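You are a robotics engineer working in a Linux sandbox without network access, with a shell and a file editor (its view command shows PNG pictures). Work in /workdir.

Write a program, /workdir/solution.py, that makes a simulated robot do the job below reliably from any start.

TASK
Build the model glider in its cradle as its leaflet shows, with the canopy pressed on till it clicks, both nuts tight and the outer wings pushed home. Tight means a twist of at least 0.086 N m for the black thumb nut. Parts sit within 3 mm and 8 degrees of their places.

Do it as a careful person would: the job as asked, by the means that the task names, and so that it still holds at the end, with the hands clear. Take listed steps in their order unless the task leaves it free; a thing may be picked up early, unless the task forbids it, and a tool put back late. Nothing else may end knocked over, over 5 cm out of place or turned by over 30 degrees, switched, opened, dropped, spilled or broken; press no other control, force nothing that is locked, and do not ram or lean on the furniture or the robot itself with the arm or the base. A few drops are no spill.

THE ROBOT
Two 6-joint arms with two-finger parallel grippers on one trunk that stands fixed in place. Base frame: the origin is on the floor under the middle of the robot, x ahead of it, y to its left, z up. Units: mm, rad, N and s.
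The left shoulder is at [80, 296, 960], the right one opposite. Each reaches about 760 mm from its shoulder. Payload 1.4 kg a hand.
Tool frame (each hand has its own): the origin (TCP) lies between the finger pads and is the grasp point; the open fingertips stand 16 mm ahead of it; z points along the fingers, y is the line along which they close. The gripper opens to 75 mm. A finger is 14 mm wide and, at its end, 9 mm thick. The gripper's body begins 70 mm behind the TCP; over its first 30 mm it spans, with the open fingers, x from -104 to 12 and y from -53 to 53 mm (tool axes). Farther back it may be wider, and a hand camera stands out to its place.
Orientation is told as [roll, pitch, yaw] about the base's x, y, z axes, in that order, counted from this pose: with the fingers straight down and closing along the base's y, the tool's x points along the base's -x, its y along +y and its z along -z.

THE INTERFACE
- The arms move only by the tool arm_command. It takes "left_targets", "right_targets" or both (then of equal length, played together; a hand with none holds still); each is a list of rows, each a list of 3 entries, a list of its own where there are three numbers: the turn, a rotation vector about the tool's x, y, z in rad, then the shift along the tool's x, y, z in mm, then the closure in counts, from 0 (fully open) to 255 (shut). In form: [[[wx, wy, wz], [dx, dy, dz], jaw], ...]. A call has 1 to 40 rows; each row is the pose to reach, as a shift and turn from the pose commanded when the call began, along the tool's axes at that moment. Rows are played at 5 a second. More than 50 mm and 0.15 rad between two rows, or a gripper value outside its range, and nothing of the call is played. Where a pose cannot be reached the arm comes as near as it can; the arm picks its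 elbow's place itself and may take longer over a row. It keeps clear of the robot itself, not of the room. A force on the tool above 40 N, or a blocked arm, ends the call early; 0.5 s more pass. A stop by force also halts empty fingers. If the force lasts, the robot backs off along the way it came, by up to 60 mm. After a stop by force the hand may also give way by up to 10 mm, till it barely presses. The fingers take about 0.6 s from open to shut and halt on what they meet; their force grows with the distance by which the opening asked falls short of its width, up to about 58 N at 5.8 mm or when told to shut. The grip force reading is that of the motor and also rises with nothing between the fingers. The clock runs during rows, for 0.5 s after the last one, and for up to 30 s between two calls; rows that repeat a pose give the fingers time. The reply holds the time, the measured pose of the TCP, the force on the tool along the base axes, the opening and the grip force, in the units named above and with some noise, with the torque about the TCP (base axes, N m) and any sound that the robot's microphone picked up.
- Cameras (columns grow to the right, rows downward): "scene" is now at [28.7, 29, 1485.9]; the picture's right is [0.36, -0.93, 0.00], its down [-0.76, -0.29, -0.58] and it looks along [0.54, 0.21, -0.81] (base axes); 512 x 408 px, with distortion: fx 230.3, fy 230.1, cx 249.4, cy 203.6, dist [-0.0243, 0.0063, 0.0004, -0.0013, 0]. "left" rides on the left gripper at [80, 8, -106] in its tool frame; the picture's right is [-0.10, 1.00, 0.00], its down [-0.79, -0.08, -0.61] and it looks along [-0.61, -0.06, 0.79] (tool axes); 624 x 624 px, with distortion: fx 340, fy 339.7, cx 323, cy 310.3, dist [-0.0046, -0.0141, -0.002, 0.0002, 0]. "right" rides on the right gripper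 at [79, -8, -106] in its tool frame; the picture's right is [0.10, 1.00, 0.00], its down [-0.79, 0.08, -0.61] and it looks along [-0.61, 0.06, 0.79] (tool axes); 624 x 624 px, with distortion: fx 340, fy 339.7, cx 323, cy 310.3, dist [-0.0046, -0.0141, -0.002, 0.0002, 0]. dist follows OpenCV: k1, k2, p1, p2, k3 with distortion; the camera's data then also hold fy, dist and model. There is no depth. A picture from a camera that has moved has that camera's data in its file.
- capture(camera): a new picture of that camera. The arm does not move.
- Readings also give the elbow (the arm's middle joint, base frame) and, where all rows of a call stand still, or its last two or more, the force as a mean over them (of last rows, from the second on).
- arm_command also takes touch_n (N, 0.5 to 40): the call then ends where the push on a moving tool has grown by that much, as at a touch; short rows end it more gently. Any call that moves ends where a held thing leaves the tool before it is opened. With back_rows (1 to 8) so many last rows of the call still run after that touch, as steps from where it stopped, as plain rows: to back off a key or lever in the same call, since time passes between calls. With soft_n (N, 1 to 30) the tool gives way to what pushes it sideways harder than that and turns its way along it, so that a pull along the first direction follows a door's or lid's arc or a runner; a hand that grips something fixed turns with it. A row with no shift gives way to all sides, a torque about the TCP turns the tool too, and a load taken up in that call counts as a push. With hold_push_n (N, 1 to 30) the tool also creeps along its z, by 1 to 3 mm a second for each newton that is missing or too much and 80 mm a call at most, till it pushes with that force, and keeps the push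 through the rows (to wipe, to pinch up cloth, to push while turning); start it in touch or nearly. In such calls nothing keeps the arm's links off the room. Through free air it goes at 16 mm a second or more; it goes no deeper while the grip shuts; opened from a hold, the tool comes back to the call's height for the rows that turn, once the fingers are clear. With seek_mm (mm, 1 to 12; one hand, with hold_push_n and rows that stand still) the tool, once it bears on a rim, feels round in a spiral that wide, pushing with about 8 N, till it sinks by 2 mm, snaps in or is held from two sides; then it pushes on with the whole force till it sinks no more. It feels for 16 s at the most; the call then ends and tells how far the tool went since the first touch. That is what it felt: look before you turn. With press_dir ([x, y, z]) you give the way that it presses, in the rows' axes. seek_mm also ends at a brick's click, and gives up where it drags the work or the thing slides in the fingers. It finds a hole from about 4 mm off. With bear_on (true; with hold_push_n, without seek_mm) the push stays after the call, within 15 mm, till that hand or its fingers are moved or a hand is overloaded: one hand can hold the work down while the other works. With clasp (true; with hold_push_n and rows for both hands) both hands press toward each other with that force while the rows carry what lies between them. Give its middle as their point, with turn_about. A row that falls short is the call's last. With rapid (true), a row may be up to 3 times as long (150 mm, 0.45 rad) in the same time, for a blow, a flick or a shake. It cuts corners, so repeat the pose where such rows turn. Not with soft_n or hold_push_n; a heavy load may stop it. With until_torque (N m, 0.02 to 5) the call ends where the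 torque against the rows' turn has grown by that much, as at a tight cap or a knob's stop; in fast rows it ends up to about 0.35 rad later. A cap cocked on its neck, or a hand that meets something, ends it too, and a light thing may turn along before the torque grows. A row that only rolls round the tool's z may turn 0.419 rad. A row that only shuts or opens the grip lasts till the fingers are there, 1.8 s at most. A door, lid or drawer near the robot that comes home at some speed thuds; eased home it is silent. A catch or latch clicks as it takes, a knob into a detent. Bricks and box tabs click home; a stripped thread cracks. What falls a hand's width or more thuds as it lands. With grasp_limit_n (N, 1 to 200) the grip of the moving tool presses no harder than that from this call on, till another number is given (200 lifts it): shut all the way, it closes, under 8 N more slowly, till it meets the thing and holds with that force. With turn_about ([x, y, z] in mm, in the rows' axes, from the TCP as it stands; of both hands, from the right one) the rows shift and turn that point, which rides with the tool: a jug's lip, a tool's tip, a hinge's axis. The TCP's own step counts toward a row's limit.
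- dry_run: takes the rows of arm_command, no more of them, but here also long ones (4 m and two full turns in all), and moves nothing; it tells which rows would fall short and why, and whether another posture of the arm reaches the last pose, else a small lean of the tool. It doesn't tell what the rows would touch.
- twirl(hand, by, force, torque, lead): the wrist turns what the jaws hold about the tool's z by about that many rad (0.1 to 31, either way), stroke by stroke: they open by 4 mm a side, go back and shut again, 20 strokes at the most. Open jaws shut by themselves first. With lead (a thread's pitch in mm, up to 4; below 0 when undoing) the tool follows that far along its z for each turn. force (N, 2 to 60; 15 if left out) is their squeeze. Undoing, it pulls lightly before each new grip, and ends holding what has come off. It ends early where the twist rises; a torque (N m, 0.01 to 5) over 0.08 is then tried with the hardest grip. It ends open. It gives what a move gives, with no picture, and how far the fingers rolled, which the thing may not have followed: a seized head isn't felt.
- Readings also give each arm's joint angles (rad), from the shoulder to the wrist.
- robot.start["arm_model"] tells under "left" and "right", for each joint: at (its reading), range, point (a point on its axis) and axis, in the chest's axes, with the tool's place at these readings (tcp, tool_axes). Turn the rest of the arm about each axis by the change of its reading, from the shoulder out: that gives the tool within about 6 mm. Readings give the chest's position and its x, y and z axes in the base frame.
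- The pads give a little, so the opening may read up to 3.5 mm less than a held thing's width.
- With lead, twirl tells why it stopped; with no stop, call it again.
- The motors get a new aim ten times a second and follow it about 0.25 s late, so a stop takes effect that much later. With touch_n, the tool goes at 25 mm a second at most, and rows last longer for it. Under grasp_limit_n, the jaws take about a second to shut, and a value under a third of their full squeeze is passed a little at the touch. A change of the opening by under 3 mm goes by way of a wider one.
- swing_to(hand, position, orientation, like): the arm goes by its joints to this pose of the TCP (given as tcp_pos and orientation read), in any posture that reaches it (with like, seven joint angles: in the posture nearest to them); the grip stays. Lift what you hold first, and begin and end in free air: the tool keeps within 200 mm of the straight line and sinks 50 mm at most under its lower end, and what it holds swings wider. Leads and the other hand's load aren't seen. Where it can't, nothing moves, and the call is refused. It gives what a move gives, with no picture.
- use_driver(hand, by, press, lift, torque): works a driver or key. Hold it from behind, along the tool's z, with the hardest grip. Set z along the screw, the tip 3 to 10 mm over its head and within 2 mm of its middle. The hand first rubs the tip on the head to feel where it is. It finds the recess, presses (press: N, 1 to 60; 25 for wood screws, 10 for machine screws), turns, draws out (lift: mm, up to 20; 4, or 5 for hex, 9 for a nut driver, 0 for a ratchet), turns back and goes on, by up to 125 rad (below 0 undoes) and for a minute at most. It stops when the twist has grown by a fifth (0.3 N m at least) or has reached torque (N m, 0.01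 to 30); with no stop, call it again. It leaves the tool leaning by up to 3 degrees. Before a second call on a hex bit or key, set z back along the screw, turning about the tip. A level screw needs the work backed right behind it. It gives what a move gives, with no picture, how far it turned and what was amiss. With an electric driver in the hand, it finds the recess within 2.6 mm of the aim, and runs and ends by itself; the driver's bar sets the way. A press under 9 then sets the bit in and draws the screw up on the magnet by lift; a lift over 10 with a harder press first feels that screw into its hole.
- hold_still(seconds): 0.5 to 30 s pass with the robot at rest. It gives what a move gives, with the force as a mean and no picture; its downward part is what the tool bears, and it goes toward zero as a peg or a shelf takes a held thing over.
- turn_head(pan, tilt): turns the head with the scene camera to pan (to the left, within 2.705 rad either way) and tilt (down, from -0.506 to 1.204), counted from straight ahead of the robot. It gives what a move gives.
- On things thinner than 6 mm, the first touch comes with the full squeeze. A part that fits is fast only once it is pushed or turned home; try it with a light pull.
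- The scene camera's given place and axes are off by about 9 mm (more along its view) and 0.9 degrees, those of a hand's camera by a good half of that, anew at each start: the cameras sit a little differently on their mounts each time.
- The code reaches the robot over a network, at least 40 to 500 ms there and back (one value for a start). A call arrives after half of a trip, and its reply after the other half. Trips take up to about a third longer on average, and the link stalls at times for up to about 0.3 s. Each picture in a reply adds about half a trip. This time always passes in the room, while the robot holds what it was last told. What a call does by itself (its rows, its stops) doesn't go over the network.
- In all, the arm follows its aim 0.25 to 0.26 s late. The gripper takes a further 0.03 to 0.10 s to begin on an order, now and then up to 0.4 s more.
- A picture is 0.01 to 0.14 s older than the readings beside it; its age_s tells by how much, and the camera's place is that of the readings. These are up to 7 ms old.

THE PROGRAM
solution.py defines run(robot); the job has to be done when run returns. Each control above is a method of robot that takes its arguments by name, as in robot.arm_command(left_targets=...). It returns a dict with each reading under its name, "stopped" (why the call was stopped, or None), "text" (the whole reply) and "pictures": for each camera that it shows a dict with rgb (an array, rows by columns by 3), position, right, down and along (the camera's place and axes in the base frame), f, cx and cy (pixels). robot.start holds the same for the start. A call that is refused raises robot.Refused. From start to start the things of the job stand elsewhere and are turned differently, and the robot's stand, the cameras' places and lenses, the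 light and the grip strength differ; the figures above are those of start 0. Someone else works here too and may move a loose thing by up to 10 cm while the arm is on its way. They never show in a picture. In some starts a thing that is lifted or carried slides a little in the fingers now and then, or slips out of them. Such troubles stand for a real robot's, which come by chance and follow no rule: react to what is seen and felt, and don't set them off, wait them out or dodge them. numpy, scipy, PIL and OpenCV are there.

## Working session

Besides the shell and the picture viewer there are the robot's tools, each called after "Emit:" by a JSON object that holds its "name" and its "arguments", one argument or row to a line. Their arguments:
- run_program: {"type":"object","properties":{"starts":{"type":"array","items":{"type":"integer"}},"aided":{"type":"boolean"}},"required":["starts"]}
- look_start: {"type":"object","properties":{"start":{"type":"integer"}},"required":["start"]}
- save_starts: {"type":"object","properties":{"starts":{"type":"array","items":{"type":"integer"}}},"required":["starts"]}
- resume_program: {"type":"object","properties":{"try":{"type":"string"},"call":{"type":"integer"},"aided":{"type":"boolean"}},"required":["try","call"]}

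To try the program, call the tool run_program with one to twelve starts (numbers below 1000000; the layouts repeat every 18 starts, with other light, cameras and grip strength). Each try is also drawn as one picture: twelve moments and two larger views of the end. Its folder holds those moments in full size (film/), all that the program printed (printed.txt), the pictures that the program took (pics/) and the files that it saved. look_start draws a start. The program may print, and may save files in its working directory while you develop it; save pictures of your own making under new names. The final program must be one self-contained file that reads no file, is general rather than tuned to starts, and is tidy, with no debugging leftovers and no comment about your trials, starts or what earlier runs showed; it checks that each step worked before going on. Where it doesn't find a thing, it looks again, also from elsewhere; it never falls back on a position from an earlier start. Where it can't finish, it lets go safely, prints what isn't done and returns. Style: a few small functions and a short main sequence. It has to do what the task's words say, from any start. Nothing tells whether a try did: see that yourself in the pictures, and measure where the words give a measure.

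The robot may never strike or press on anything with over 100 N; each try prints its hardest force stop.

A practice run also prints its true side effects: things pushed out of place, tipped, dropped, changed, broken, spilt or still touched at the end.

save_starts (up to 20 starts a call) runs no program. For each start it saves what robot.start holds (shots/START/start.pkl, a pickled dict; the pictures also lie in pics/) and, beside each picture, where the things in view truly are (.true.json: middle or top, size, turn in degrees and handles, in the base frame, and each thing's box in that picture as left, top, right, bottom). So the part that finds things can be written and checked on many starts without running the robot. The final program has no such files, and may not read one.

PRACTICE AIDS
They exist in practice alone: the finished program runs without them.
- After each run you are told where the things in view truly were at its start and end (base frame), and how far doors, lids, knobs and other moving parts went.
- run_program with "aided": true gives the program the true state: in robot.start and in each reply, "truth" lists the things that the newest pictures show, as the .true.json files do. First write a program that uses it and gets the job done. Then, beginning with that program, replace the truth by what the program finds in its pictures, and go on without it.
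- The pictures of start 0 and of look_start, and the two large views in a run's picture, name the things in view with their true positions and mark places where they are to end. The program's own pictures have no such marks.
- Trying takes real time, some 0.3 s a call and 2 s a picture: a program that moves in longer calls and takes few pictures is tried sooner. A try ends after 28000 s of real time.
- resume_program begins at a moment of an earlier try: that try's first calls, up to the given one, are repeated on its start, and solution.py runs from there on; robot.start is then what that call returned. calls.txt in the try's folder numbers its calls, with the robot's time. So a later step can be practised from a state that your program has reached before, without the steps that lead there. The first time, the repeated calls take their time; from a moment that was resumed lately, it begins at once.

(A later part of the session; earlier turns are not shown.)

```bash
cd /workdir && cat src/45_parts.py src/50_bench.py src/55_plan.py
```

```text
# ---------------------------------------------------------------- the parts, how to hold them and where they go

Grip = namedtuple('Grip', 'tool width cost')
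ACROSS, ALONG, AROUND = np.radians([0, 180]), np.radians([90, 270]), np.radians(np.arange(0, 360, 15))
LIFT = np.outer((0, 15, 50), UP)
DIHEDRAL, THREAD = 0.12, 5.5


def grips(shape, spots, yaws, leans):
    """Poses of the tool in a part's frame, at all tilts about the line of closing. A spot gives
    the pads' x and y, the height of the fingertips, and a cost. A lean slants the line of closing."""
    found = []
    for (x, y, floor, cost), yaw, lean, tilt in product(spots, yaws, np.radians(leans), np.radians(np.arange(-45, 66, 5))):
        height = floor + 5 * np.cos(tilt) + 6 * abs(np.sin(tilt))
        tool = pose((x, y, height), ry(-lean) @ rz(yaw) @ ry(-tilt) @ DOWN) @ pose((0, 0, -11))
        side, across, depth = apply(inv(tool), shape.probes).T
        held = across[(abs(side) < 6) & (depth < 16) & (depth > -15)]
        found.append(Grip(tool @ pose((0, (held.min() + held.max()) / 2, 0)), np.ptp(held), cost + tilt ** 2 + 2 * lean + 10 * lean ** 2))
    return found


class Part(Thing):
    """A part of the glider. Its seat is its place on the body that takes it; it goes in by its depth, along its way.
    Turned about the vertical by any of its turns, it looks the same. It rests on its holder, if it has one, at that height."""

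    def __init__(self, name, shape, body, seat, depth, spots, yaws=ACROSS, leans=(0,), turns=(0,), holder=None, height=0, way=(0, 0, -1)):
        super().__init__(name, shape)
        self.grips, self.turns = grips(shape, spots, yaws, leans), [pose(turn=rz(turn)) for turn in turns]
        self.body, self.seat, self.depth, self.way = body, seat, depth, np.array(way, float)
        self.holder, self.rest = holder and Thing(name + "'s holder", holder), pose((0, 0, TABLE + height))

    @property
    def goal(self):
        return (self.body.goal if self.body.parent is None and isinstance(self.body, Part) else self.body.pose) @ self.seat

    @property
    def entry(self):
        """Shifts from the goal that the hand passes through."""
        mouth = self.goal[:3, :3] @ self.way * -(self.depth + 3.5)
        return [*LIFT[:2], mouth, mouth + (0, 0, 35)]


def glider_parts(cradle):
    """The parts in the order of the leaflet."""
    def by_chord(rear, spans, floors, leans):
        spots = [(rear, side * y, floor, y / 100 + (floor + 3) / 8) for y, side, floor in product(spans, (1, -1), floors)]
        return dict(spots=spots, yaws=ALONG, leans=leans, height=18)

    def nut(name, x, z):
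        return Part(name, nut_shape(), fuselage, pose((x, 0, z + THREAD)), 2, [(0, 0, 2.5, 0)], AROUND, turns=AROUND)

    def wing(colour, side):
        rails = [box(-30, 30, side * y0, side * y1, -18, top) for y0, y1, top in ((13, 133, -12), (19, 27, 0), (119, 127, 0))]
        spots = [(28, side * y, floor, cost) for y, floor, cost in ((10, -3, 0), (38, -3, 0.5), (60, -3, 1), (38, 0.5, 1.5))]
        return Part(colour + ' wing', wing_shape(colour, side), centre, pose((0, side * 45.6, -0.3), rx(side * DIHEDRAL)), 25, spots, ALONG,
                    holder=Shape([('wood', rail) for rail in rails]), height=18, way=(0, -side, 0))

    fuselage = Part('fuselage', fuselage_shape(), cradle, pose((4.6, 0, 29.8)), 9.5, [(20, 0, 13, 0), (-5, 0, 13, 0.5), (-25, 0, 13, 1)],
                    holder=trestle_shape(), height=16)
    centre = Part('wing centre', centre_shape(), fuselage, pose((29.5, 0, 45.7)), 17.5,
                  holder=rack_shape(-41, 130, 50, 30), **by_chord(28, (20, 40), (-3, 0.5), (0, 6, 12)))
    parts = [fuselage,
             Part('battery', battery_shape(), fuselage, pose((-34.65, 0, 14.5)), 15, [(0, 0, 16.5, 0)], turns=ACROSS),
             Part('weight', weight_shape(), fuselage, pose((-68.6, 0, 14.5)), 15, [(0, 0, 16.5, 0)], AROUND, turns=AROUND),
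             Part('canopy', canopy_shape(), fuselage, pose((-50, 0, 29.8)), 11, [(8, 0, 2.5, 0)]),
             Part('tailplane', tailplane_shape(), fuselage, pose((182.25, 0, 31.5)), 13.5,
                  holder=rack_shape(-128, 43, 50, 30), **by_chord(21, (15, 42, 56), (-3, 0.5), (0, 10, 15, 20, 22))),
             centre, nut('wing nut', 19.3, 55.7), nut('tail nut', 175.05, 37.3),
             Part('fin', fin_shape(), fuselage, pose((216.9, 0, 31.5)), 11, [(8, 0, 22, 0), (13, 0, 35, 0.2)], holder=stand_shape(), height=20),
             Part('pod', pod_shape(), fuselage, pose((74.1, 0, 33.7)), 12, [(-1, 0, 42, 0)]),
             wing('green', 1), wing('red', -1)]
    return {part.name: part for part in parts}


def fixtures(cradle):
    """What the hands keep clear of besides the parts: the leaflet, the other kits on the table, and the robot's trunk."""
    blocks = {'leaflet': apply(pose((227, 0, 0), ry(0.64)), box(0, 60, -135, 255, 0, 340)), 'other kits': box(-130, 300, 480, 800, 0, 55)}
    found = [Thing(name, Shape([('white', block)]), cradle.pose) for name, block in blocks.items()]
    return [*found, Thing('trunk', Shape([('black', box(-200, 115, -380, 380, 600, 1060))]), pose())]
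# ---------------------------------------------------------------- the bench: what is where, and ways between

SURE = 0.62
SIGHT = np.array([-0.22, 0, 0.975])


def gaps(bodies, obstacles, most):
    """How near shapes at poses come to the table and to each obstacle."""
    found = np.full(1 + len(obstacles), float(most))
    for shape, where in bodies:
        found[0] = min(found[0], apply(where, shape.corners)[:, 2].min() - TABLE)
        for k, thing in enumerate(obstacles, 1):
            between = inv(thing.pose) @ where
            if thing.shape.gap(apply(between, shape.middle)[None], shape.radius + most) < shape.radius + most:
                found[k] = min(found[k], thing.shape.gap(apply(between, shape.probes), most), shape.gap(apply(inv(between), thing.shape.probes), most))
    return found


def hand_at(arm, tool, width):
    return [(arm.shape, tool)] + [(finger.shape, tool @ pose((0, side * width / 2, 0))) for side, finger in arm.fingers.items()]


class Bench:
    """The robot's arms and all that is known to be on the table."""

    def __init__(self, robot):
        self.robot = robot
        self.arms = [Arm(robot, 'left', 1), Arm(robot, 'right', -1)]
        self.cradle = Thing('cradle', cradle_shape())
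        self.parts, self.fixtures = glider_parts(self.cradle), []

    @property
    def things(self):
        holders = [part.holder for part in self.parts.values() if part.holder]
        return [thing for thing in (self.cradle, *self.parts.values(), *holders) if thing.place is not None]

    def obstacles(self, *ignored):
        return [thing for thing in self.things if not any(thing.rides_on(other) for other in ignored)] + self.fixtures

    def clearance(self, arm, joints):
        tool = arm.tool(joints)
        load = [(arm.load.shape, tool @ arm.load.place)] if arm.load else []
        return gaps(hand_at(arm, tool, arm.width) + load, self.obstacles(arm), 25).min()

    def travel(self, arm, end):
        """Takes the arm to these joints by the lowest clear way, with the other arm out of it."""
        for other in self.arms:
            if other is not arm and abs(other.joints - self.parking(other)).max() > 0.1 and not other.load:
                self.travel_alone(other, self.parking(other))
        self.travel_alone(arm, end)

    def travel_alone(self, arm, end):
        if leeway(end) < 0:
            raise Trouble(f'the {arm.name} arm cannot reach that far')
        wanted, ways = min(self.clearance(arm, arm.joints), self.clearance(arm, end)) - 2, []
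        for lift in np.outer((0, 0.08, 0.16, 0.28, 0.45), (0, 1, 0, 0, 0, 0)):
            corners = [arm.joints - lift, end - lift, end] if lift.any() else [end]
            path = [joints for start, stop in pairwise([arm.joints, *corners]) for joints in steps_between(start, stop, 25)]
            ways.append((min(self.clearance(arm, joints) for joints in path), corners))
            if ways[-1][0] >= wanted:
                break
        clear, corners = max(ways, key=lambda way: way[0])
        if clear < min(wanted, 4):
            raise Trouble(f'no clear way for the {arm.name} arm')
        arm.follow(corners)

    @staticmethod
    def parking(arm):
        return np.array([arm.side * 0.9, 0.0, 1.6, 1.3, 0, 0])

    def views(self, arm, point, distance):
        """Joints at which the camera has the point in the open part of its picture, the plainest views first."""
        azimuth, found = np.arctan2(*(point - arm.shoulder[:3, 3])[1::-1]), []
        for turn, lean, tilt in product(np.radians([0, 40, -40, 80, -80]), np.radians([0, 20, -20, 40, -40]), np.radians(np.arange(-15, 61, 15))):
            tool = pose(point, rz(azimuth + turn) @ rx(lean) @ ry(-tilt) @ DOWN) @ pose(-arm.mount[:3, 3] - distance * SIGHT)
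            joints = arm.solve(tool)
            if leeway(joints) > 0.15 and tool[2, 3] > TABLE + 130 and self.clearance(arm, joints) >= 25:
                found.append((tilt ** 2 + lean ** 2 + 0.2 * turn ** 2, joints))
        return [joints for _, joints in sorted(found, key=lambda view: view[0])]

    def search(self, picture, thing, rest, sigma):
        """Looks for the thing all over a picture. Returns how sure the best find is, and its pose."""
        others, finds = [other for other in self.things if not other.rides_on(thing)], [(0, None)]
        for guess in guesses(picture, thing.shape, rest, others):
            trial = Thing(thing.name, thing.shape, guess)
            for scale in (1, 0.5):
                support = fit([picture], trial, sigma * scale, [trial, *others], pose(trial.middle, rz(heading(guess))))
            shown = picture.shows(apply(trial.pose, thing.shape.skin), others).mean()
            if shown > 0.5 and all(other.shape.gap(trial.middle[None], 3) > 2 for other in others if 'holder' not in other.name):
                finds.append((support, trial.pose))
        return max(finds, key=lambda find: find[0])

    def find_cradle(self):
        shot = self.robot.start['pictures']['scene']
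        for pan in (0, 0.4, -0.4, None):
            support, where = self.search(Picture(shot, camera_pose(shot)), self.cradle, pose((0, 0, TABLE)), spread((6, 6, 1), (0.5, 0.5, 3)))
            if support > 0.7:
                self.cradle.place = pose((*where[:2, 3], TABLE), rz(heading(where)))
                self.fixtures = fixtures(self.cradle)
                return
            if pan is None:
                raise Trouble('the cradle was not found')
            for arm in self.arms:
                self.travel_alone(arm, self.parking(arm))
            self.robot.turn_head(pan=pan, tilt=1.0)
            shot = self.robot.capture(camera='scene')['pictures']['scene']

    def calibrate(self, arm):
        """Looks at the cradle from very different postures, to learn how far the arm's readings are off."""
        home, shots = self.cradle.pose, [self.robot.start['pictures'][arm.name]]
        arm.find_fingers(shots)
        views = self.views(arm, self.cradle.middle, 290)
        visited = [views[0]]
        while len(arm.sightings) < 6:
            if len(visited) > 12:
                raise Trouble(f'the {arm.name} camera does not make out the cradle')
            self.travel(arm, visited[-1])
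            picture = arm.look()
            shots.append(picture.shot)
            finds, unsure = [], 0.5 ** len(arm.sightings)
            for guess in [home, *(guesses(picture, self.cradle.shape, pose((0, 0, TABLE)), [], 2) if unsure > 0.3 else [])]:
                trial = Thing('cradle', self.cradle.shape, guess)
                for sigma in (spread(3 + 9 * unsure, 0.5 + 2 * unsure), spread(2, 0.7)):
                    support = fit([picture], trial, sigma, [trial])
                finds.append((support, trial.pose))
            support, where = max(finds, key=lambda find: find[0])
            show(self, Thing('cradle', self.cradle.shape, where), [picture], home, support)  #dev
            if support > SURE:
                arm.sightings.append((picture.joints, inv(picture.camera) @ where))
                arm.calibrate(home)
            visited.append(max(views, key=lambda view: min(norm((view - old) * (1, 1, 1, 1, 1.5, 0.6)) for old in visited)))
        arm.find_fingers(shots)
        arm.calibrate(home)

    def spot(self, picture, part):
        """Looks for a loose part all over a picture, and notes where it is."""
        support, where = self.search(picture, part, part.rest, spread((4, 4, 1), (0.3, 0.3, 5)))
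        if support > 0.45: show(self, Thing(part.name, part.shape, where), [picture], where, support)  #dev
        if support > SURE:
            part.put(where, None)
            if part.holder:
                part.holder.place = where
        return support > SURE

    def survey(self, wanted):
        """Looks over the table, from one place after another, until the parts are found."""
        for part in wanted:
            part.parent = part.place = None
        spots = [(80, -170), (80, 140), (60, 330), (60, -300), (0, 0), (190, 280), (190, -200), (-50, 230), (-50, -180)]
        for choice, (x, y) in product((0, 4), spots):
            point = apply(self.cradle.pose, (x, y, 0))
            arm = self.arms[int(point[1] < 0)]
            for view in self.views(arm, point, 330)[choice:choice + 1]:
                self.travel(arm, view)
                picture = arm.look()
                wanted = [part for part in wanted if not self.spot(picture, part)]
            if not wanted:
                return
        raise Trouble('not found: ' + ', '.join(part.name for part in wanted))
# ---------------------------------------------------------------- choosing arm and grip

Plan = namedtuple('Plan', 'cost arm grip goal')
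ROOM = 8  # by this much the jaws stand wider than what they are to take


def strain(arm, tools, way):
    """For poses of the tool, a cost for how near the joints come to their limits."""
    least = np.min([leeway(arm.solve_roughly(pose(shift) @ tools)) for shift in way], axis=0)
    return np.where(least > 0.04, 0.1 / np.maximum(least, 0.04), np.inf)


def crowding(arm, tool, width, way, obstacles):
    """A cost for how near the hand comes to things on its way."""
    nearest = 10
    for shift in way:
        nearest = np.minimum(nearest, gaps(hand_at(arm, pose(shift) @ tool, width + ROOM), obstacles, 10))
        if nearest.min() < 0.8:
            return np.inf
    return ((10 - nearest) ** 2).sum() / 100


def best_plan(arms, part, start, goal, entry, obstacles):
    """The best arm and grip with which the part can be taken at the start and brought to the goal, or None."""
    def room(arm, grip, where, way):
        key = tuple((where @ grip.tool).round(1).flat)
        if key not in known:
            near = [thing for thing in obstacles if thing.shape.gap(apply(inv(thing.pose), (where @ grip.tool)[None, :3, 3]), 220) < 220]
            known[key] = crowding(arm, where @ grip.tool, grip.width, way, [Thing(part.name, part.shape, where), *near])
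        return known[key]

    tools, ends = np.array([grip.tool for grip in part.grips]), goal @ np.array(part.turns)
    costs = np.array([strain(arm, start @ tools, LIFT) + strain(arm, ends[:, None] @ tools, entry) for arm in arms]) + [grip.cost for grip in part.grips]
    known, best = {}, Plan(np.inf, None, None, None)
    for a, e, g in zip(*np.unravel_index(np.argsort(costs, axis=None), costs.shape)):
        arm, grip, cost = arms[a], part.grips[g], costs[a, e, g]
        if cost >= best.cost or (best.arm and len(known) > 100):
            break
        cost += room(arm, grip, start, LIFT)
        if cost < best.cost and cost + room(arm, grip, ends[e], entry) < best.cost:
            best = Plan(cost + room(arm, grip, ends[e], entry), arm, grip, ends[e])
    return best if best.arm else None


def when_due(bench, part):
    """The obstacles as they will stand when it is the part's turn."""
    parts, fin = list(bench.parts.values()), bench.parts['fin']
    earlier = [other for other in parts[:parts.index(part)] if other.parent is None]
    spare = [Thing('fin', fin.shape, fin.holder.pose @ pose(SPARE_SLOT))] if parts.index(part) < parts.index(fin) else []
    return bench.obstacles(part, *earlier) + spare + [Thing(other.name, other.shape, other.goal) for other in earlier]


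def stopovers(bench, part):
    """Poses at which the part can be set down, to be taken anew."""
    if part.name == 'fin':
        nudged = [pose((x, y, 0)) @ part.holder.pose for x, y in ((0, 22), (-24, 24), (-34, 0))]
        return [part.holder.pose @ pose(SPARE_SLOT)] + [
            where for where in nudged if gaps([(part.holder.shape, where)], bench.obstacles(part, part.holder), 5)[1:].min() > 2]
    others, spots = bench.obstacles(part) + when_due(bench, part), []
    for x, y in product(range(-60, 141, 20), range(-260, 381, 20)):
        spot = pose(apply(bench.cradle.pose, (x, y, 0)))
        room = min(other.shape.distance(apply(inv(other.pose), spot[None, :3, 3] + (0, 0, 10)))[0] for other in others)
        if abs(y) > 100 and room > part.shape.radius + 12:
            spots.append((abs(spot[0, 3] - 400) + abs(spot[1, 3] - 200) / 2 - 3 * min(room, 80), spot))
    chosen = []
    for _, spot in sorted(spots, key=lambda item: item[0]):
        if len(chosen) < 3 and all(separation(spot, other) > 70 for other in chosen):
            chosen.append(spot)
    return [spot @ pose(turn=rz(yaw)) for spot, yaw in product(chosen, np.radians([0, 45, -45, 90, -90]))]


def plan_stopover(bench, part):
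    """If the part cannot go to its seat well from where it is: a plan that takes it to a better place."""
    later = when_due(bench, part)
    direct = best_plan(bench.arms, part, part.pose, part.goal, part.entry, later)
    if direct and (direct.cost < 4.5 or part.holder):
        return None
    best, least = None, direct.cost - 1 if direct else np.inf
    for tried, stopover in enumerate(stopovers(bench, part)):
        first = best_plan(bench.arms, part, part.pose, stopover, LIFT, bench.obstacles(part))
        second = first and first.cost < least and best_plan(bench.arms, part, stopover, part.goal, part.entry, later)
        if second and max(first.cost, second.cost) < least:
            best, least = first, max(first.cost, second.cost)
        if least < 2.7 + 0.2 * tried:
            break
    return best


def plan_strokes(bench, nut):
    """The arm, and poses of the tool in the seated nut's frame, for the longest clockwise stroke that is within reach and clear."""
    obstacles, runs = bench.obstacles(nut), []
    turns = np.array([pose(turn=rz(angle)) for angle in np.arange(2.6, -2.6, -0.1)])
    for arm, grip in product(bench.arms, nut.grips):
        if abs(heading(grip.tool[:3, :3] @ DOWN)) < 0.01 and grip.tool[2, 0] < 0.01:
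            tools = raised(nut.goal, -THREAD) @ turns @ grip.tool
            costs = strain(arm, tools, LIFT[:2])
            costs = [cost + crowding(arm, tool, grip.width, LIFT[:1], obstacles) if cost < 2 else np.inf for tool, cost in zip(tools, costs)]
            for first, count in product(range(len(turns)), range(6, 25)):
                if first + count <= len(turns):
                    runs.append((grip.cost + max(costs[first:first + count]) + 60 / count, arm, turns[first:first + count] @ grip.tool))
    cost, arm, stroke = min(runs, key=lambda run: run[0])
    if cost == np.inf:
        raise Trouble(f'the {nut.name} cannot be turned')
    return arm, stroke
```

```bash
cd /workdir && cat src/60_skills.py src/70_main.py dev/x5.py dev/harness.py dev/build.py dev/ed.py dev/fits.py dev/mock.py
```

```text
# ---------------------------------------------------------------- checking by sight

def refit(bench, thing, pictures, sigma, least, pivot=None):
    """Fits the thing to the pictures, if they bear out at least that share of its outline."""
    before = thing.pose
    support = fit(pictures, thing, sigma, bench.things, pivot)
    show(bench, thing, pictures, before, support)  #dev
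    if support < least:
        thing.put(before, thing.parent)
    return support >= least


def check_loose(bench, part, pictures, shift, turn):
    """Notes just where a loose part lies, as this arm sees it."""
    part.place = pose((*part.pose[:2, 3], 0), rz(heading(part.pose @ inv(part.rest)))) @ part.rest
    if not refit(bench, part, pictures, spread((shift, shift, 1.5), (0.3, 0.3, turn)), 0.5):
        part.place = None
        raise Trouble(f'the {part.name} is not where it was')
    if part.holder and separation(part.holder.pose, part.pose) < 30:
        part.holder.place = part.pose


def check_body(bench, body, pictures, near):
    """Notes just where the cradle, a holder or the glider stands, as this arm sees it around a point."""
    while isinstance(body.parent, Part):
        body = body.parent
    sigma = spread(2, (1.5 if isinstance(body, Part) else 0.4, 0.3, 0.4))
    if not refit(bench, body, pictures, sigma, 0.4, pose(near, body.pose[:3, :3])):
        raise Trouble(f'the {body.name} is not where it was')


def check_held(bench, arm, picture):
    """Notes just how the part sits in the fingers."""
    pivot = arm.pose @ pose((0, 0, 10))
    if not any(refit(bench, arm.load, [picture], spread((1.5 * k, 0.5, k), (0.7, 2 * k, 0.7)), 0.5, pivot) for k in (1, 4)):
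        raise Trouble(f'the {arm.load.name} does not sit in the fingers as it should')
    picture.cover([arm.load])


def is_seated(bench, arm, part, seat):
    """Looks whether the part, let go, sits at its seat."""
    part.place, picture = seat, arm.look()
    check_body(bench, part.parent, [picture], part.middle)
    seen = refit(bench, part, [picture], spread(0.6 + 2.5 * abs(part.way), 1.2), 0.5)
    offset = to_step(inv(seat) @ part.place)
    say('SEATED?', part.name, seen, fmt(offset * (1, 1, 1, 57, 57, 57)), loud=True)  #dev
    return seen and norm(offset[:3]) < 2.5 and norm(offset[3:]) < 0.1


# ---------------------------------------------------------------- taking and placing

def glide(arm, goal, stride=8, within=0.5):
    """Goes straight to the goal in short moves, each of which makes up for the last."""
    start = arm.pose
    step = to_step(inv(start) @ goal)
    for share in np.linspace(0, 1, int(norm(step[:3]) / stride) + 2)[1:]:
        arm.line_to(start @ from_step(share * step), 15)
        note('glide', arm, start @ from_step(share * step))  #dev
    arm.settle(goal, within)
    note('settled', arm, goal)  #dev


def lift(arm):
    glide(arm, raised(arm.pose, 15), 6, 2)
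    arm.line_to(raised(arm.pose, 28), 12)


def grasp(bench, part, arm, grip):
    """Shuts the fingers on the part where it lies."""
    bench.travel(arm, arm.solve(raised(part.pose @ grip.tool, 50)))
    pictures = [arm.look()]
    check_loose(bench, part, pictures, 4, 4)
    arm.open_to(grip.width + ROOM + 4)
    glide(arm, raised(part.pose @ grip.tool, 18), 15, 1.0)
    pictures.append(arm.look())
    check_loose(bench, part, pictures, 1.5, 1.5)
    arm.open_to(grip.width + ROOM)
    glide(arm, part.pose @ grip.tool, 6, 0.7)
    arm.open_to(0)
    note('shut %.1f' % grip.width, arm, part.pose @ grip.tool)  #dev
    if not -5 < arm.width - grip.width < 2:
        part.place = None
        raise Trouble(f'the fingers missed the {part.name}')
    off_centre = apply(inv(arm.pose), (part.pose @ grip.tool)[:3, 3])[1]
    part.put(pose(-off_centre * arm.pose[:3, 1]) @ part.pose, arm)
    arm.load = part


def take(bench, part, arm, grip):
    grasp(bench, part, arm, grip)
    lift(arm)
    check_held(bench, arm, arm.look())


def bring(bench, arm, body, seat, way, depth):
    """Brings the held part, by sight, to just before its seat on the body."""
    def tool(height):
        return raised(body.pose @ seat @ pose(-way * (depth + 3.5)) @ inv(part.place), height)

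    part, pictures = arm.load, []
    bench.travel(arm, arm.solve(tool(35)))
    for height, within in ((12, 1), (0, 0.5)):
        pictures.append(arm.look())
        check_held(bench, arm, pictures[-1])
        if body.shape:
            check_body(bench, body, pictures, (body.pose @ seat)[:3, 3])
        glide(arm, tool(height), 12, within)


def let_go(arm, body):
    if arm.load:
        arm.load.put(arm.load.pose, body)
    arm.load = None
    arm.play([arm.joints])
    arm.open_to(arm.width + 3 + ROOM)
    note('open', arm)  #dev
    lift(arm)
    arm.open_to(75)


def short_of(arm, goal, way):
    return (goal - arm.pose)[:3, 3] @ way


def advance(arm, goal, way, until):
    """Goes along the way toward the goal in short steps, until that far from it or held up. Returns how far it is."""
    for _ in range(30):
        if short_of(arm, goal, way) < until or arm.pull @ way > 6:
            break
        arm.line_to(pose(way * (2 - short_of(arm, goal, way))) @ goal, 15)
        note('adv %.1f' % short_of(arm, goal, way), arm, goal)  #dev
    return short_of(arm, goal, way)


def wiggle(arm, way, radius, turns=2):
    """Moves the command round the way in a spiral, out and in again."""
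    share = np.linspace(0, 1, 10 * turns + 1)[1:]
    size, angle = radius * np.minimum(1, 2.5 * np.minimum(share, 1 - share)), 2 * np.pi * turns * share
    shifts = np.outer(size * np.cos(angle), (1, 0, 0)) + np.outer(size * np.sin(angle), np.cross(way, (1, 0, 0)))
    arm.play([inverse(pose(shift) @ forward(arm.aim)) for shift in shifts])


def shove(arm, way, pull):
    """Moves the command till it lies that far along the way beyond the fingers, and frees it of any pull to the side."""
    arm.play([inverse(pose(way * shift) @ forward(arm.joints)) for shift in np.linspace(arm.pull @ way, pull, 5)[1:]])


def insert(arm, goal, way, depth):
    """Leads the held part into its seat and pushes it home. Where it bears on the rim, feels round for the opening."""
    if depth < 5:
        return advance(arm, goal, way, -2.5) < 1.5
    for radius in (3, 4.5, None):
        if advance(arm, goal, way, depth - 5) < depth - 4:
            break
        if not radius:
            return False
        wiggle(arm, way, radius)
        note('wiggle', arm, goal)  #dev
    for _ in range(12):
        shove(arm, way, 10)
        note('shove %.1f' % short_of(arm, goal, way), arm, goal)  #dev
        if arm.pull @ way > 8.5 or short_of(arm, goal, way) < -6:
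            break
    return short_of(arm, goal, way) < 1.5


def put_in(bench, arm, body, seat, way, depth):
    """Puts the held part at its seat on the body, and lets go."""
    for _ in range(4):
        bring(bench, arm, body, seat, way, depth)
        start, goal, heading_in = arm.pose, body.pose @ seat @ inv(arm.load.place), (body.pose @ seat)[:3, :3] @ way
        if insert(arm, goal, heading_in, depth):
            return let_go(arm, body if body is arm.load.body else None)
        say('MISSED', arm.load.name, '%.1f' % short_of(arm, goal, heading_in), loud=True)  #dev
        shove(arm, heading_in, 0)
        glide(arm, start, 6, 2)
        lift(arm)
    raise Trouble(f'the {arm.load.name} does not go in')


def set_down(bench, arm, where):
    """Sets the held part down on the table or on its holder."""
    part, down = arm.load, -np.array(UP)
    if part.name == 'fin':
        put_in(bench, arm, part.holder, inv(part.holder.pose) @ where, down, part.depth)
    else:
        put_in(bench, arm, Thing('table', None, pose()), where, down, 0)
    check_loose(bench, part, [arm.look()], 2, 2)


def nudge(bench, part, arm, grip, goal):
    """Slides a holder a little way, by the part that stands in it."""
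    shift = pose((goal - part.pose)[:3, 3])
    grasp(bench, part, arm, grip)
    glide(arm, shift @ arm.pose, 6, 1.5)
    let_go(arm, None)
    part.holder.place = part.pose
    check_loose(bench, part, [arm.look()], 2, 3)


def swing(arm, arc, end):
    """Turns the open hand round a nut, to that pose of the arc."""
    start = np.argmin([separation(tool, arm.pose) for tool in arc])
    arm.play([arm.solve(raised(arc[k], 2)) for k in (*range(start, end, 3 if end > start else -3), end, end)], 110)
    arm.settle(raised(arc[end], 0.5), 1.5, 1)


def tighten(bench, nut):
    """Turns the nut down its stud, stroke by stroke, until it has thrice withstood a good twist."""
    arm, stroke = plan_strokes(bench, nut)
    tight = raised(nut.seat, -THREAD)
    easiest = leeway(arm.solve_roughly(raised(nut.goal @ stroke, 40))).argmax()
    bench.travel(arm, arm.solve(raised(nut.goal @ stroke[easiest], 35)))
    check_body(bench, nut.body, [arm.look()], nut.goal[:3, 3])
    arc = nut.body.pose @ tight @ stroke
    say('stroke', arm.name, len(stroke), fmt(to_step(stroke[0])), loud=True)  #dev
    arm.open_to(28)
    glide(arm, raised(arc[easiest], 2), 10, 1)
    turned, stops = 0, 0
    while stops < 3:
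        swing(arm, arc, 0)
        arm.open_to(0)
        note('shut', arm, arc[0])  #dev
        if turned > 10 * 2 * np.pi or not 14 < arm.width < 19:
            raise Trouble(f'the {nut.name} does not come tight')
        before, path = arm.pose, [arm.solve(raised(tool, -2)) for tool in (*arc[1:], arc[-1])]
        ran_on = arm.play(path, 17, until_torque=0.25) if stops else arm.play(path, until_torque=0.15)
        angle = heading(before @ inv(arm.pose))
        turned, stops = turned + angle, 0 if ran_on else 1 if angle > 0.6 else stops + 1
        note('turned %.2f %d' % (turned / 6.283, stops), arm, arc[-1])  #dev
        arm.open_to(27)
    say('turned %.2f' % (turned / 6.283), loud=True)  #dev
    swing(arm, arc, easiest)
    let_go(arm, None)
    if not is_seated(bench, arm, nut, tight):
        raise Trouble(f'the {nut.name} is not down on its seat')
# ---------------------------------------------------------------- the job

def shift_to_reach(bench, part):
    """Sets the part down elsewhere, if it cannot go to its seat well from where it lies."""
    plan = plan_stopover(bench, part)
    if plan: say('STOPOVER', part.name, plan.arm.name, '%.1f' % plan.cost, fmt(to_step(plan.goal), 1), loud=True)  #dev
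    if plan and part.name == 'fin' and separation(plan.goal, part.pose) < 40:
        nudge(bench, part, plan.arm, plan.grip, plan.goal)
    elif plan:
        take(bench, part, plan.arm, plan.grip)
        set_down(bench, plan.arm, plan.goal)


def mount(bench, part):
    """Puts the part on the glider, and checks that it sits."""
    for last in (False, True):
        plan = best_plan(bench.arms, part, part.pose, part.goal, part.entry, bench.obstacles(part))
        if plan:
            break
        if last:
            raise Trouble(f'neither arm can bring the {part.name} to its seat')
        shift_to_reach(bench, part)
    say('PLAN', part.name, plan.arm.name, '%.1f' % plan.cost, fmt(to_step(plan.grip.tool @ pose(turn=DOWN)) * (1, 1, 1, 57, 57, 57), 0))  #dev
    arm, seat = plan.arm, inv(part.body.pose) @ plan.goal
    take(bench, part, arm, plan.grip)
    arm.clicked = False
    put_in(bench, arm, part.body, seat, part.way, part.depth)
    say('clicked', arm.clicked)  #dev
    if not is_seated(bench, arm, part, seat):
        part.place = seat  #dev


def free_hands(bench, part, origin):
    """After a trouble: puts back what a hand still holds, and takes the hands off the work."""
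    for arm in bench.arms:
        arm.play([arm.joints])
        if arm.load and arm.width < 2:
            arm.load = part.place = part.parent = None
        if arm.load:
            set_down(bench, arm, origin)
        elif arm.jaw:
            let_go(arm, None)


def persist(step, bench, part, tries=4):
    """Does a step, and after a trouble looks for the part and tries anew."""
    for _ in range(tries):
        origin = None
        try:
            if part.place is None:
                bench.survey([part])
            origin = part.pose
            return step(bench, part)
        except Trouble as trouble:
            say('TROUBLE', part.name, trouble, loud=True)  #dev
            free_hands(bench, part, origin)
    raise Trouble(f'gave up on the {part.name}')


def get_ready(bench):
    bench.find_cradle()
    for arm in bench.arms:
        arm.renew_aim()
    for arm in bench.arms:
        bench.calibrate(arm)
    bench.survey(list(bench.parts.values()))
def experiment(bench):
    if not STATE:
        get_ready(bench); snapshot(bench, 'surveyed')
    def attempt(step, part):
        try: persist(step, bench, part, 3)
        except Trouble as t:
            say('SKIP', step.__name__, part.name, t, loud=True)
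            if part.name == 'fuselage': raise
            for arm in bench.arms:
                if arm.load: raise
    for name in ('battery', 'weight', 'canopy', 'wing nut', 'tail nut', 'pod', 'fin'):
        if bench.parts[name].parent is None: attempt(shift_to_reach, bench.parts[name])
    for part in bench.parts.values():
        if part.parent or (isinstance(part.body, Part) and part.body.parent is None): continue
        attempt(mount, part)
        if 'nut' in part.name and part.parent: attempt(tighten, part)
        snapshot(bench, part.name)
    for arm in bench.arms: bench.travel(arm, bench.parking(arm))
# ---- development harness (appended by dev/build.py)
import pickle, traceback, time, base64
LOG, TEXT, PICS, CALLS = [], [], [], [0]; cv2.setNumThreads(1)
def fmt(v, n=1): return '[' + ' '.join('%.*f' % (n, x) for x in v) + ']'
def say(*a, loud=False):
    s = '%d ' % CALLS[0] + ' '.join(map(str, a)); TEXT.append(s)
    if loud: TEXT[-1] += ' !!'
    if 'END' in s or 'Traceback' in s: print(s)
def note(tag, arm, goal=None):
    s = ''
    if goal is not None:
        s = 'err %s rot %s' % (fmt(arm.pose[:3, 3] - goal[:3, 3]), fmt(np.degrees(Rotation.from_matrix(arm.pose[:3, :3] @ goal[:3, :3].T).as_rotvec())))
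    say(tag, arm.name[0], 'z%.1f' % arm.pose[2, 3], s, 'lag', fmt((forward(arm.aim) - forward(arm.joints))[:3, 3]), 'F', fmt(arm.force, 0), 'T', fmt(arm.torque, 2), 'dj', fmt((arm.aim - arm.joints) * 1000, 0), 'w%.1f' % arm.width)
def show(bench, thing, pictures, before, support):
    p = pictures[-1]; now = thing.pose; c = thing.shape.middle
    say('FIT', thing.name, 'q%.2f' % support, 'at', fmt(now[:3, 3]), fmt(np.degrees(Rotation.from_matrix(now[:3, :3]).as_rotvec())), 'moved', fmt(apply(now, c) - apply(before, c)), fmt(np.degrees(Rotation.from_matrix(now[:3, :3] @ before[:3, :3].T).as_rotvec())))
    scene = [t for t in bench.things if t.name != thing.name] + [thing]
    uv = [trace(p, t, scene)[1] for t in scene if t.rides_on(thing)]
    PICS.append(dict(call=p.shot['call'], at=CALLS[0], name=thing.name, uv=np.vstack(uv).astype('f4'), q=support, camera=p.camera, pose=now, before=before, joints=getattr(p, 'joints', None), free=np.packbits(p.free), scene={t.name: t.pose for t in scene}))
class Recorder:
    def __init__(s, robot): s.r, s.start, s.Refused = robot, robot.start, robot.Refused
    def __getattr__(s, name):
        def call(**kw):
            rep = getattr(s.r, name)(**kw); CALLS[0] += 1
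            for p in rep.get('pictures', {}).values(): p['call'] = CALLS[0]
            LOG.append(dict(n=CALLS[0], name=name, kw=kw, rep={k: v for k, v in rep.items() if k not in ('pictures', 'arm_model')}, pics={c: {k: v for k, v in p.items() if k != 'rgb'} for c, p in rep.get('pictures', {}).items()}))
            odd = [l for l in rep['text'].split('\n') if not re.match(r'time|left_|right_|chest|head pan|taken|(left|right) joints allow|truth', l)]
            if odd or rep.get('stopped'): say('  >>', name, rep.get('stopped'), '|', ' '.join(odd)[:400])
            return rep
        return call
def snapshot(bench, tag):
    things = {t.name: (t.place, t.parent.name if t.parent else None) for t in bench.things}
    arms = {a.name: {k: v for k, v in vars(a).items() if isinstance(v, (np.ndarray, int, float)) or k == 'sightings'} for a in bench.arms}
    pickle.dump(dict(things=things, arms=arms, call=CALLS[0]), open('state_%s.pkl' % tag.replace(' ', '_'), 'wb')); say('STATE', tag, 't=%.0f cpu=%.0f' % (time.time() - T0, time.process_time())); flush()
def restore(robot, state):
    start = robot.start
    robot.start = dict(BLANK); bench = Bench(robot); robot.start = start
    every = {t.name: t for t in [bench.cradle, *bench.arms, *bench.parts.values(), *[p.holder for p in bench.parts.values() if p.holder]]}
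    for a in bench.arms:
        vars(a).update(state['arms'][a.name])
        for side, finger in a.fingers.items(): finger.place = pose((0, side * a.width / 2, 0))
    for n, (place, parent) in state['things'].items():
        every[n].place, every[n].parent = place, every.get(parent)
        if parent in ('left', 'right'): every[parent].load = every[n]
    bench.fixtures = fixtures(bench.cradle); CALLS[0] = state['call']
    return bench
BLANK = {h + k: v for h in ('left', 'right') for k, v in (('_orientation', [0, 0, 0]), ('_tcp_pos', [350, 0, 980]), ('_width', 75), ('_ft_torque', [0, 0, 0]), ('_wrist_force', [0, 0, 0]))}
BLANK['text'] = ''
BLANK['pictures'] = {h: dict(position=[0, 0, 0], right=[1, 0, 0], down=[0, 1, 0], along=[0, 0, 1]) for h in ('left', 'right')}
def run(robot):
    global T0
    T0 = time.time(); robot = Recorder(robot)
    for p in robot.start.get('pictures', {}).values(): p['call'] = 0
    try:
        experiment(restore(robot, pickle.loads(base64.b64decode(STATE))) if STATE else Bench(robot))
    except Exception:
        say(traceback.format_exc()[-900:], loud=True)
    finally:
        say('END t=%.0f cpu=%.0f' % (time.time() - T0, time.process_time()), loud=True); flush(); pickle.dump(dict(log=LOG, fits=PICS), open('log.pkl', 'wb'))
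def flush(): open('notes.txt', 'w').write('\n'.join(TEXT) + '\n')
"""build.py final | build.py EXPERIMENT.py [state.pkl]"""
import sys,re,base64,pickle; sys.path.insert(0,'/workdir/dev')
import lib
t=lib.clean(lib.text())
if sys.argv[1]=='final':
    t=''.join(l for l in t.splitlines(True) if not l.rstrip().endswith('#dev'))
else:
    st=open(sys.argv[2],'rb').read() if len(sys.argv)>2 else None
    if len(sys.argv)>3: d=pickle.loads(st);d['call']=int(sys.argv[3]);st=pickle.dumps(d)
    t+='\n\n'+open('/workdir/dev/harness.py').read()+'\nSTATE=%r\n'%(st and base64.b64encode(st))+open(sys.argv[1]).read()
    if st: print('resume at call',pickle.loads(st)['call'])
compile(t,'s','exec');open('/workdir/solution.py','w').write(t)
def sub(f,a,b,n=1):
    f='/workdir/'+f;t=open(f).read(); assert a in t,(f,a); open(f,'w').write(t.replace(a,b,n))
def fn(f,name,new):
    """replace a top-level function, or a method if the new text is indented"""
    import re
    f='/workdir/'+f;t=open(f).read();ind='    ' if new.startswith('    ') else ''
    m=re.search(r'^%sdef %s\(.*?(?=\n+%s\S|\n+\S|\Z)'%(ind,name,ind),t,re.S|re.M);assert m,name
    open(f,'w').write(t[:m.start()]+new.rstrip('\n')+t[m.end():]+('' if t[m.end():] else '\n'))
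"""fits.py size RUN:AT[-AT][:name] ... : overlays of the fits made in runs; size<0 shows whole pictures"""
import sys,pickle,glob,cv2,numpy as np
sys.path.insert(0,'/workdir/dev')
from geo import save
import logs
size=int(sys.argv[1]);whole=size<0;size=abs(size);ims=[];C={}
for spec in sys.argv[2:]:
    run,at,name=(spec+':').split(':')[:3];a,b=(at.split('-')*2)[:2]
    run=run.replace('_','_start')
    if run not in C: C[run]=logs.fits(run)
    for f in C[run]:
        if int(a)<=f['at']<=int(b) and name in f['name']:
            im=cv2.imread(f['file'])[...,::-1];uv=f['uv'] if len(f['uv']) else np.array([[0,0],[623,623.]])
            c=(uv.min(0)+uv.max(0))/2;s=size/(np.ptp(uv,axis=0).max()+40)
            if whole: c,s=np.array([312,312]),size/624
            M=np.array([[-s,0,size/2+s*c[0]],[0,-s,size/2+s*c[1]]])
            im=cv2.warpAffine(im,M,(size,size),flags=cv2.INTER_CUBIC if s>1 else cv2.INTER_AREA)
            for u in np.rint(uv@M[:,:2].T+M[:,2]).astype(int).clip(1,size-1): im[u[1],u[0]]=(255,0,255);im[u[1]-1,u[0]]=(255,255,255)
            cv2.putText(im,'%s %d %s %.2f'%(run.split('start')[1],f['at'],f['name'],f['q']),(3,14),0,.5,(255,255,0));ims.append(im)
save(ims[:20],'/tmp/m1.png',min(len(ims),1600//size))
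"""mock.py "layouts": runs the main sequence on a contact-free, picture-free mock robot"""
import sys,time,pickle,types,traceback; sys.path.insert(0,'/workdir/dev')
import p1,numpy as np
from scipy.spatial.transform import Rotation as R
L=p1.L;L.fmt=lambda v,n=1:'['+' '.join('%.*f'%(n,x) for x in v)+']'
OUT=[]
def say(*a,loud=False):
    if a[0] in('TROUBLE','SKIP','STOPOVER') : OUT.append(' '.join(map(str,a[:4 if a[0]=='STOPOVER' else 9])))
    if a[0]=='PLAN' and float(a[3])>3.5: OUT.append(' '.join(map(str,a[1:])))
    if a[0]=='stroke': OUT.append('st %s%s'%a[1:3])
L.say=say;L.fit=lambda *a,**k:1.0;L.STATE=1
L.Arm.look=lambda s:types.SimpleNamespace(cover=lambda t:None)
def insert(arm,goal,way,depth): arm.line_to(goal,15);return True
L.insert=insert
_take=L.grasp
def take(b,p,a,g): b.robot.w=g.width-1;_take(b,p,a,g);b.robot.w=16.5
L.grasp=take
class Fake:
    def __init__(s,B): s.B=B;s.cmd={a.name:a.shoulder@L.forward(a.joints) for a in B.arms};s.w=16.5;s.rows=s.calls=s.turn=0
    def arm_command(s,rapid=False,until_torque=None,**k):
        (key,rows),=k.items();h=key.split('_')[0];arm=s.B.arms[h=='right'];T0=prev=s.cmd[h];s.calls+=1;s.rows+=len(rows);stop=None
        for w,d,j in rows:
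            T=T0@L.from_step(np.r_[d,w]);st=L.to_step(L.inv(prev)@T);f=3 if rapid else 1
            assert np.linalg.norm(st[:3])<50*f and np.linalg.norm(st[3:])<.15*f,'row too long'
            if L.leeway(L.inverse(L.inv(arm.shoulder)@T))<0: OUT.append('LIMIT')
            prev=T
            if until_torque:
                s.turn+=1
                if s.turn%60>56: stop='torque grew';break
        s.cmd[h]=T
        return {'text':'','stopped':stop,h+'_tcp_pos':T[:3,3],h+'_orientation':R.from_matrix(T[:3,:3]@L.DOWN).as_euler('xyz'),h+'_width':s.w if j==255 else 75*(1-j/255),h+'_wrist_force':[0]*3,h+'_ft_torque':[0]*3}
exec(open(sys.argv[2] if len(sys.argv)>2 else '/workdir/dev/x5.py').read(),vars(L))
for s in eval(sys.argv[1]):
    B=p1.bench(s);B.robot=F=Fake(B);OUT.clear();t0=time.time()
    for a in B.arms: a.robot=F
    B.survey=lambda w:(_ for _ in ()).throw(L.Trouble('survey'))
    try: L.experiment(B)
    except Exception: OUT.append(traceback.format_exc()[-600:])
    print(s,'%.0fs %d calls'%(time.time()-t0,F.calls),' | '.join(OUT),flush=True)
```

View /workdir/start0/pics/000_scene.png

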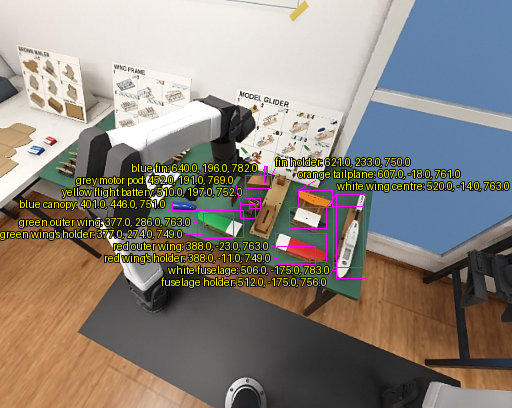

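```bash
cd /workdir && cat dev/logs.py dev/p1.py dev/truth.py dev/lib.py; ls -d */ ; ls tries 2>/dev/null | tail -12; free -m
```

```text
"""pictures and fits of dev runs"""
import sys,pickle,glob,cv2,numpy as np
sys.path.insert(0,'/workdir/dev')
import lib
from geo import save
def fits(run):
    run='/workdir/runs/'+run;D=pickle.load(open(run+'/log.pkl','rb'))
    P={int(f.split('/')[-1].split('_')[0]):f for f in glob.glob(run+'/pics/*.png')}
    shots=[l for l in D['log'] if l['pics']];files=[P[k] for k in sorted(P) if k>0][-len(shots):]
    S={l['n']:(f,list(l['pics'].values())[0]) for l,f in zip(shots,files)}
    for f in D['fits']: f['file'],f['shot']=S[f['call']]
    return D['fits']
def picture(L,f):
    p=L.Picture(dict(f['shot'],rgb=cv2.imread(f['file'])[...,::-1].copy()),f['camera']);p.free=np.unpackbits(f['free'])[:p.free.size].reshape(p.free.shape).copy();return p
def ortho(p,T,O,u,v,ur,vr,s=6,grid=10,label=''):
    A,B=np.meshgrid(np.arange(ur[0],ur[1],1/s),np.arange(vr[1],vr[0],-1/s))
    X=np.array(O)+A[...,None]*np.array(u)+B[...,None]*np.array(v)
    im=cv2.remap(p.rgb.astype('u1'),p.project(X@T[:3,:3].T+T[:3,3]).astype('f4'),None,cv2.INTER_CUBIC)
    for a in range(int(np.ceil(ur[0]/grid))*grid,int(ur[1]),grid):
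        x=int(round((a-ur[0])*s));cv2.putText(im,str(a),(x-10,im.shape[0]-4),0,0.38,(0,255,255))
        for b in range(int(np.ceil(vr[0]/grid))*grid,int(vr[1]),grid): cv2.drawMarker(im,(x,int(round((vr[1]-b)*s))),(255,0,255),cv2.MARKER_CROSS,4)
    for b in range(int(np.ceil(vr[0]/grid))*grid,int(vr[1]),grid): cv2.putText(im,str(b),(0,int((vr[1]-b)*s)+4),0,0.38,(0,255,255))
    cv2.putText(im,label,(30,12),0,0.45,(255,255,0));return im
import sys,time,pickle; sys.path.insert(0,'/workdir/dev')
import lib,truth,numpy as np,types
L=lib.load(99);CR=pickle.load(open('/workdir/dev/cr.pkl','rb'))
MAP={'fuselage':'fuselage','battery':'battery','weight':'weight','canopy':'canopy','tailplane':'tailplane','wing centre':'centre','wing nut':'nut','tail nut':'nut2','fin':'fin','pod':'pod','green wing':'green','red wing':'red'}
def bench(s):
    B=L.Bench(types.SimpleNamespace(start=pickle.load(open(f'/workdir/shots/{s}/start.pkl','rb'))));T=truth.layout(s)
    c=CR[s][:2,3];B.cradle.place=L.pose([round((c[0]-6)/50)*50+4,round((c[1]+65)/50)*50-65,740]);B.fixtures=L.fixtures(B.cradle)
    for k,v in MAP.items():
        p=B.parts[k];p.place=T[v].copy();p.place[2,3]=p.rest[2,3]
        if p.holder: p.holder.place=p.place
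    return B
def desc(P,part):
    if not P: return 'NONE'
    T=P.goal@P.grip.tool;G=P.grip.tool;lean=np.arcsin(abs(G[2,1]))
    return '%s%.1f t%.0f'%(P.arm.name[0],P.cost,np.degrees(np.arcsin(-G[2,0]/np.cos(lean))))+(' @%.0f l%.0f'%(L.apply(G,[0,0,11])[1],np.degrees(lean)) if part.name in('tailplane','wing centre') else '')
if __name__=='__main__':
  for s in eval(sys.argv[1]):
    B=bench(s);o=[];t0=time.time()
    for k,p in B.parts.items():
        P=L.plan_stopover(B,p)
        if P: o.append('*%s>(%d,%d,%d) %s'%(k[:6],*P.goal[:2,3],np.degrees(L.heading(P.goal)),desc(P,p)));p.place=P.goal
    t1=time.time()
    for k,p in B.parts.items():
        P=L.best_plan(B.arms,p,p.pose,p.goal,p.entry,B.obstacles(p))
        if not P or P.cost>2.8 or k in('tailplane',): o.append(k[:6]+':'+desc(P,p))
        p.put(p.goal,p.body)
    print(s,'%.0f+%.0fs'%(t1-t0,time.time()-t1),' | '.join(o),flush=True)
"""true poses (my part frames) from truth lists"""
import json,numpy as np
from kin import *
from scipy.spatial.transform import Rotation as Rot
NAMES={'white fuselage':('fuselage',(-58.0,0,0),9),'brass nose weight':('weight',(0,0,0),0),'yellow flight battery':('battery',(0,0,0),0),'white wing centre':('centre',(0,0,0),0),'orange tailplane':('tailplane',(0,0,0),0),
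'grey motor pod':('pod',(-3.6,0,0),0),'blue fin':('fin',(-8.8,0,0),11),'red outer wing':('red',(0,85,0),0),'green outer wing':('green',(0,-85,0),0),'blue canopy':('canopy',(0,0,0),0),'black thumb nut':('nut',(0,0,0),0)}
def convert(things):
    out={}
    for t in things:
        a=rz(np.radians(t['yaw']+90));c=t['centre']
        if t['name'] in NAMES:
            n,off,dz=NAMES[t['name']]
            if n in out: n+='2'
            out[n]=pose([c[0],c[1],t['foot_top_z'][0]+dz],a)@pose(off)
        else: out[t['name']]=pose([c[0],c[1],t['foot_top_z'][0]],a)
    return out
def things(s): return json.load(open(f'/workdir/shots/{s}/pics/000_scene.true.json'))['things']
def layout(s): return convert(things(s))
"""loads src/*.py into one namespace; ~numbers in the models are parameters"""
import glob,re,numpy as np,types
def text(files=None):
    return '\n\n'.join(open(f).read() for f in sorted(glob.glob('/workdir/src/*.py')) if files is None or int(f.split('/')[-1][:2])<=files).replace('~~','@@')
def clean(t): return re.sub(r'~(-?\d)',r'\1',t)
def load(files=None):
    m=types.ModuleType('sol');m.note=m.show=m.say=m.snapshot=lambda *a,**k:None;exec(compile(clean(text(files)),'sol.py','exec'),vars(m));return m
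def shot(d):
    import cv2
    K=d['K'];return dict(rgb=cv2.imread(d['file'])[...,::-1].copy(),f=K[0,0],fy=K[1,1],cx=K[0,2],cy=K[1,2],dist=d['dist'])
def overlay(L,p,things,scene,scale=3,crop=None,pad=10,flip=True):
    import cv2
    im=cv2.resize(p.rgb.astype('u1'),None,fx=scale,fy=scale,interpolation=cv2.INTER_CUBIC);U=[np.zeros((0,2))]
    for t in things:
        uv=L.trace(p,t,scene)[1];U.append(uv)
        for u in np.rint((uv+.5)*scale-.5).astype(int): im[u[1],u[0]]=(255,0,255);im[u[1]-1,u[0]]=(255,255,255)
    U=np.vstack(U)
    if crop is None: crop=[*np.clip(U.min(0)-pad,0,600),*np.clip(U.max(0)+pad,20,624)] if len(U) else [0,0,624,624]
    im=im[int(crop[1]*scale):int(crop[3]*scale),int(crop[0]*scale):int(crop[2]*scale)]
    return im[::-1,::-1].copy() if flip else im
dev/
pics/
runs/
shots/
src/
start0/
               total        used        free      shared  buff/cache   available
Mem:            3987         344        3645          13         218        3642
Swap:              0           0           0
```

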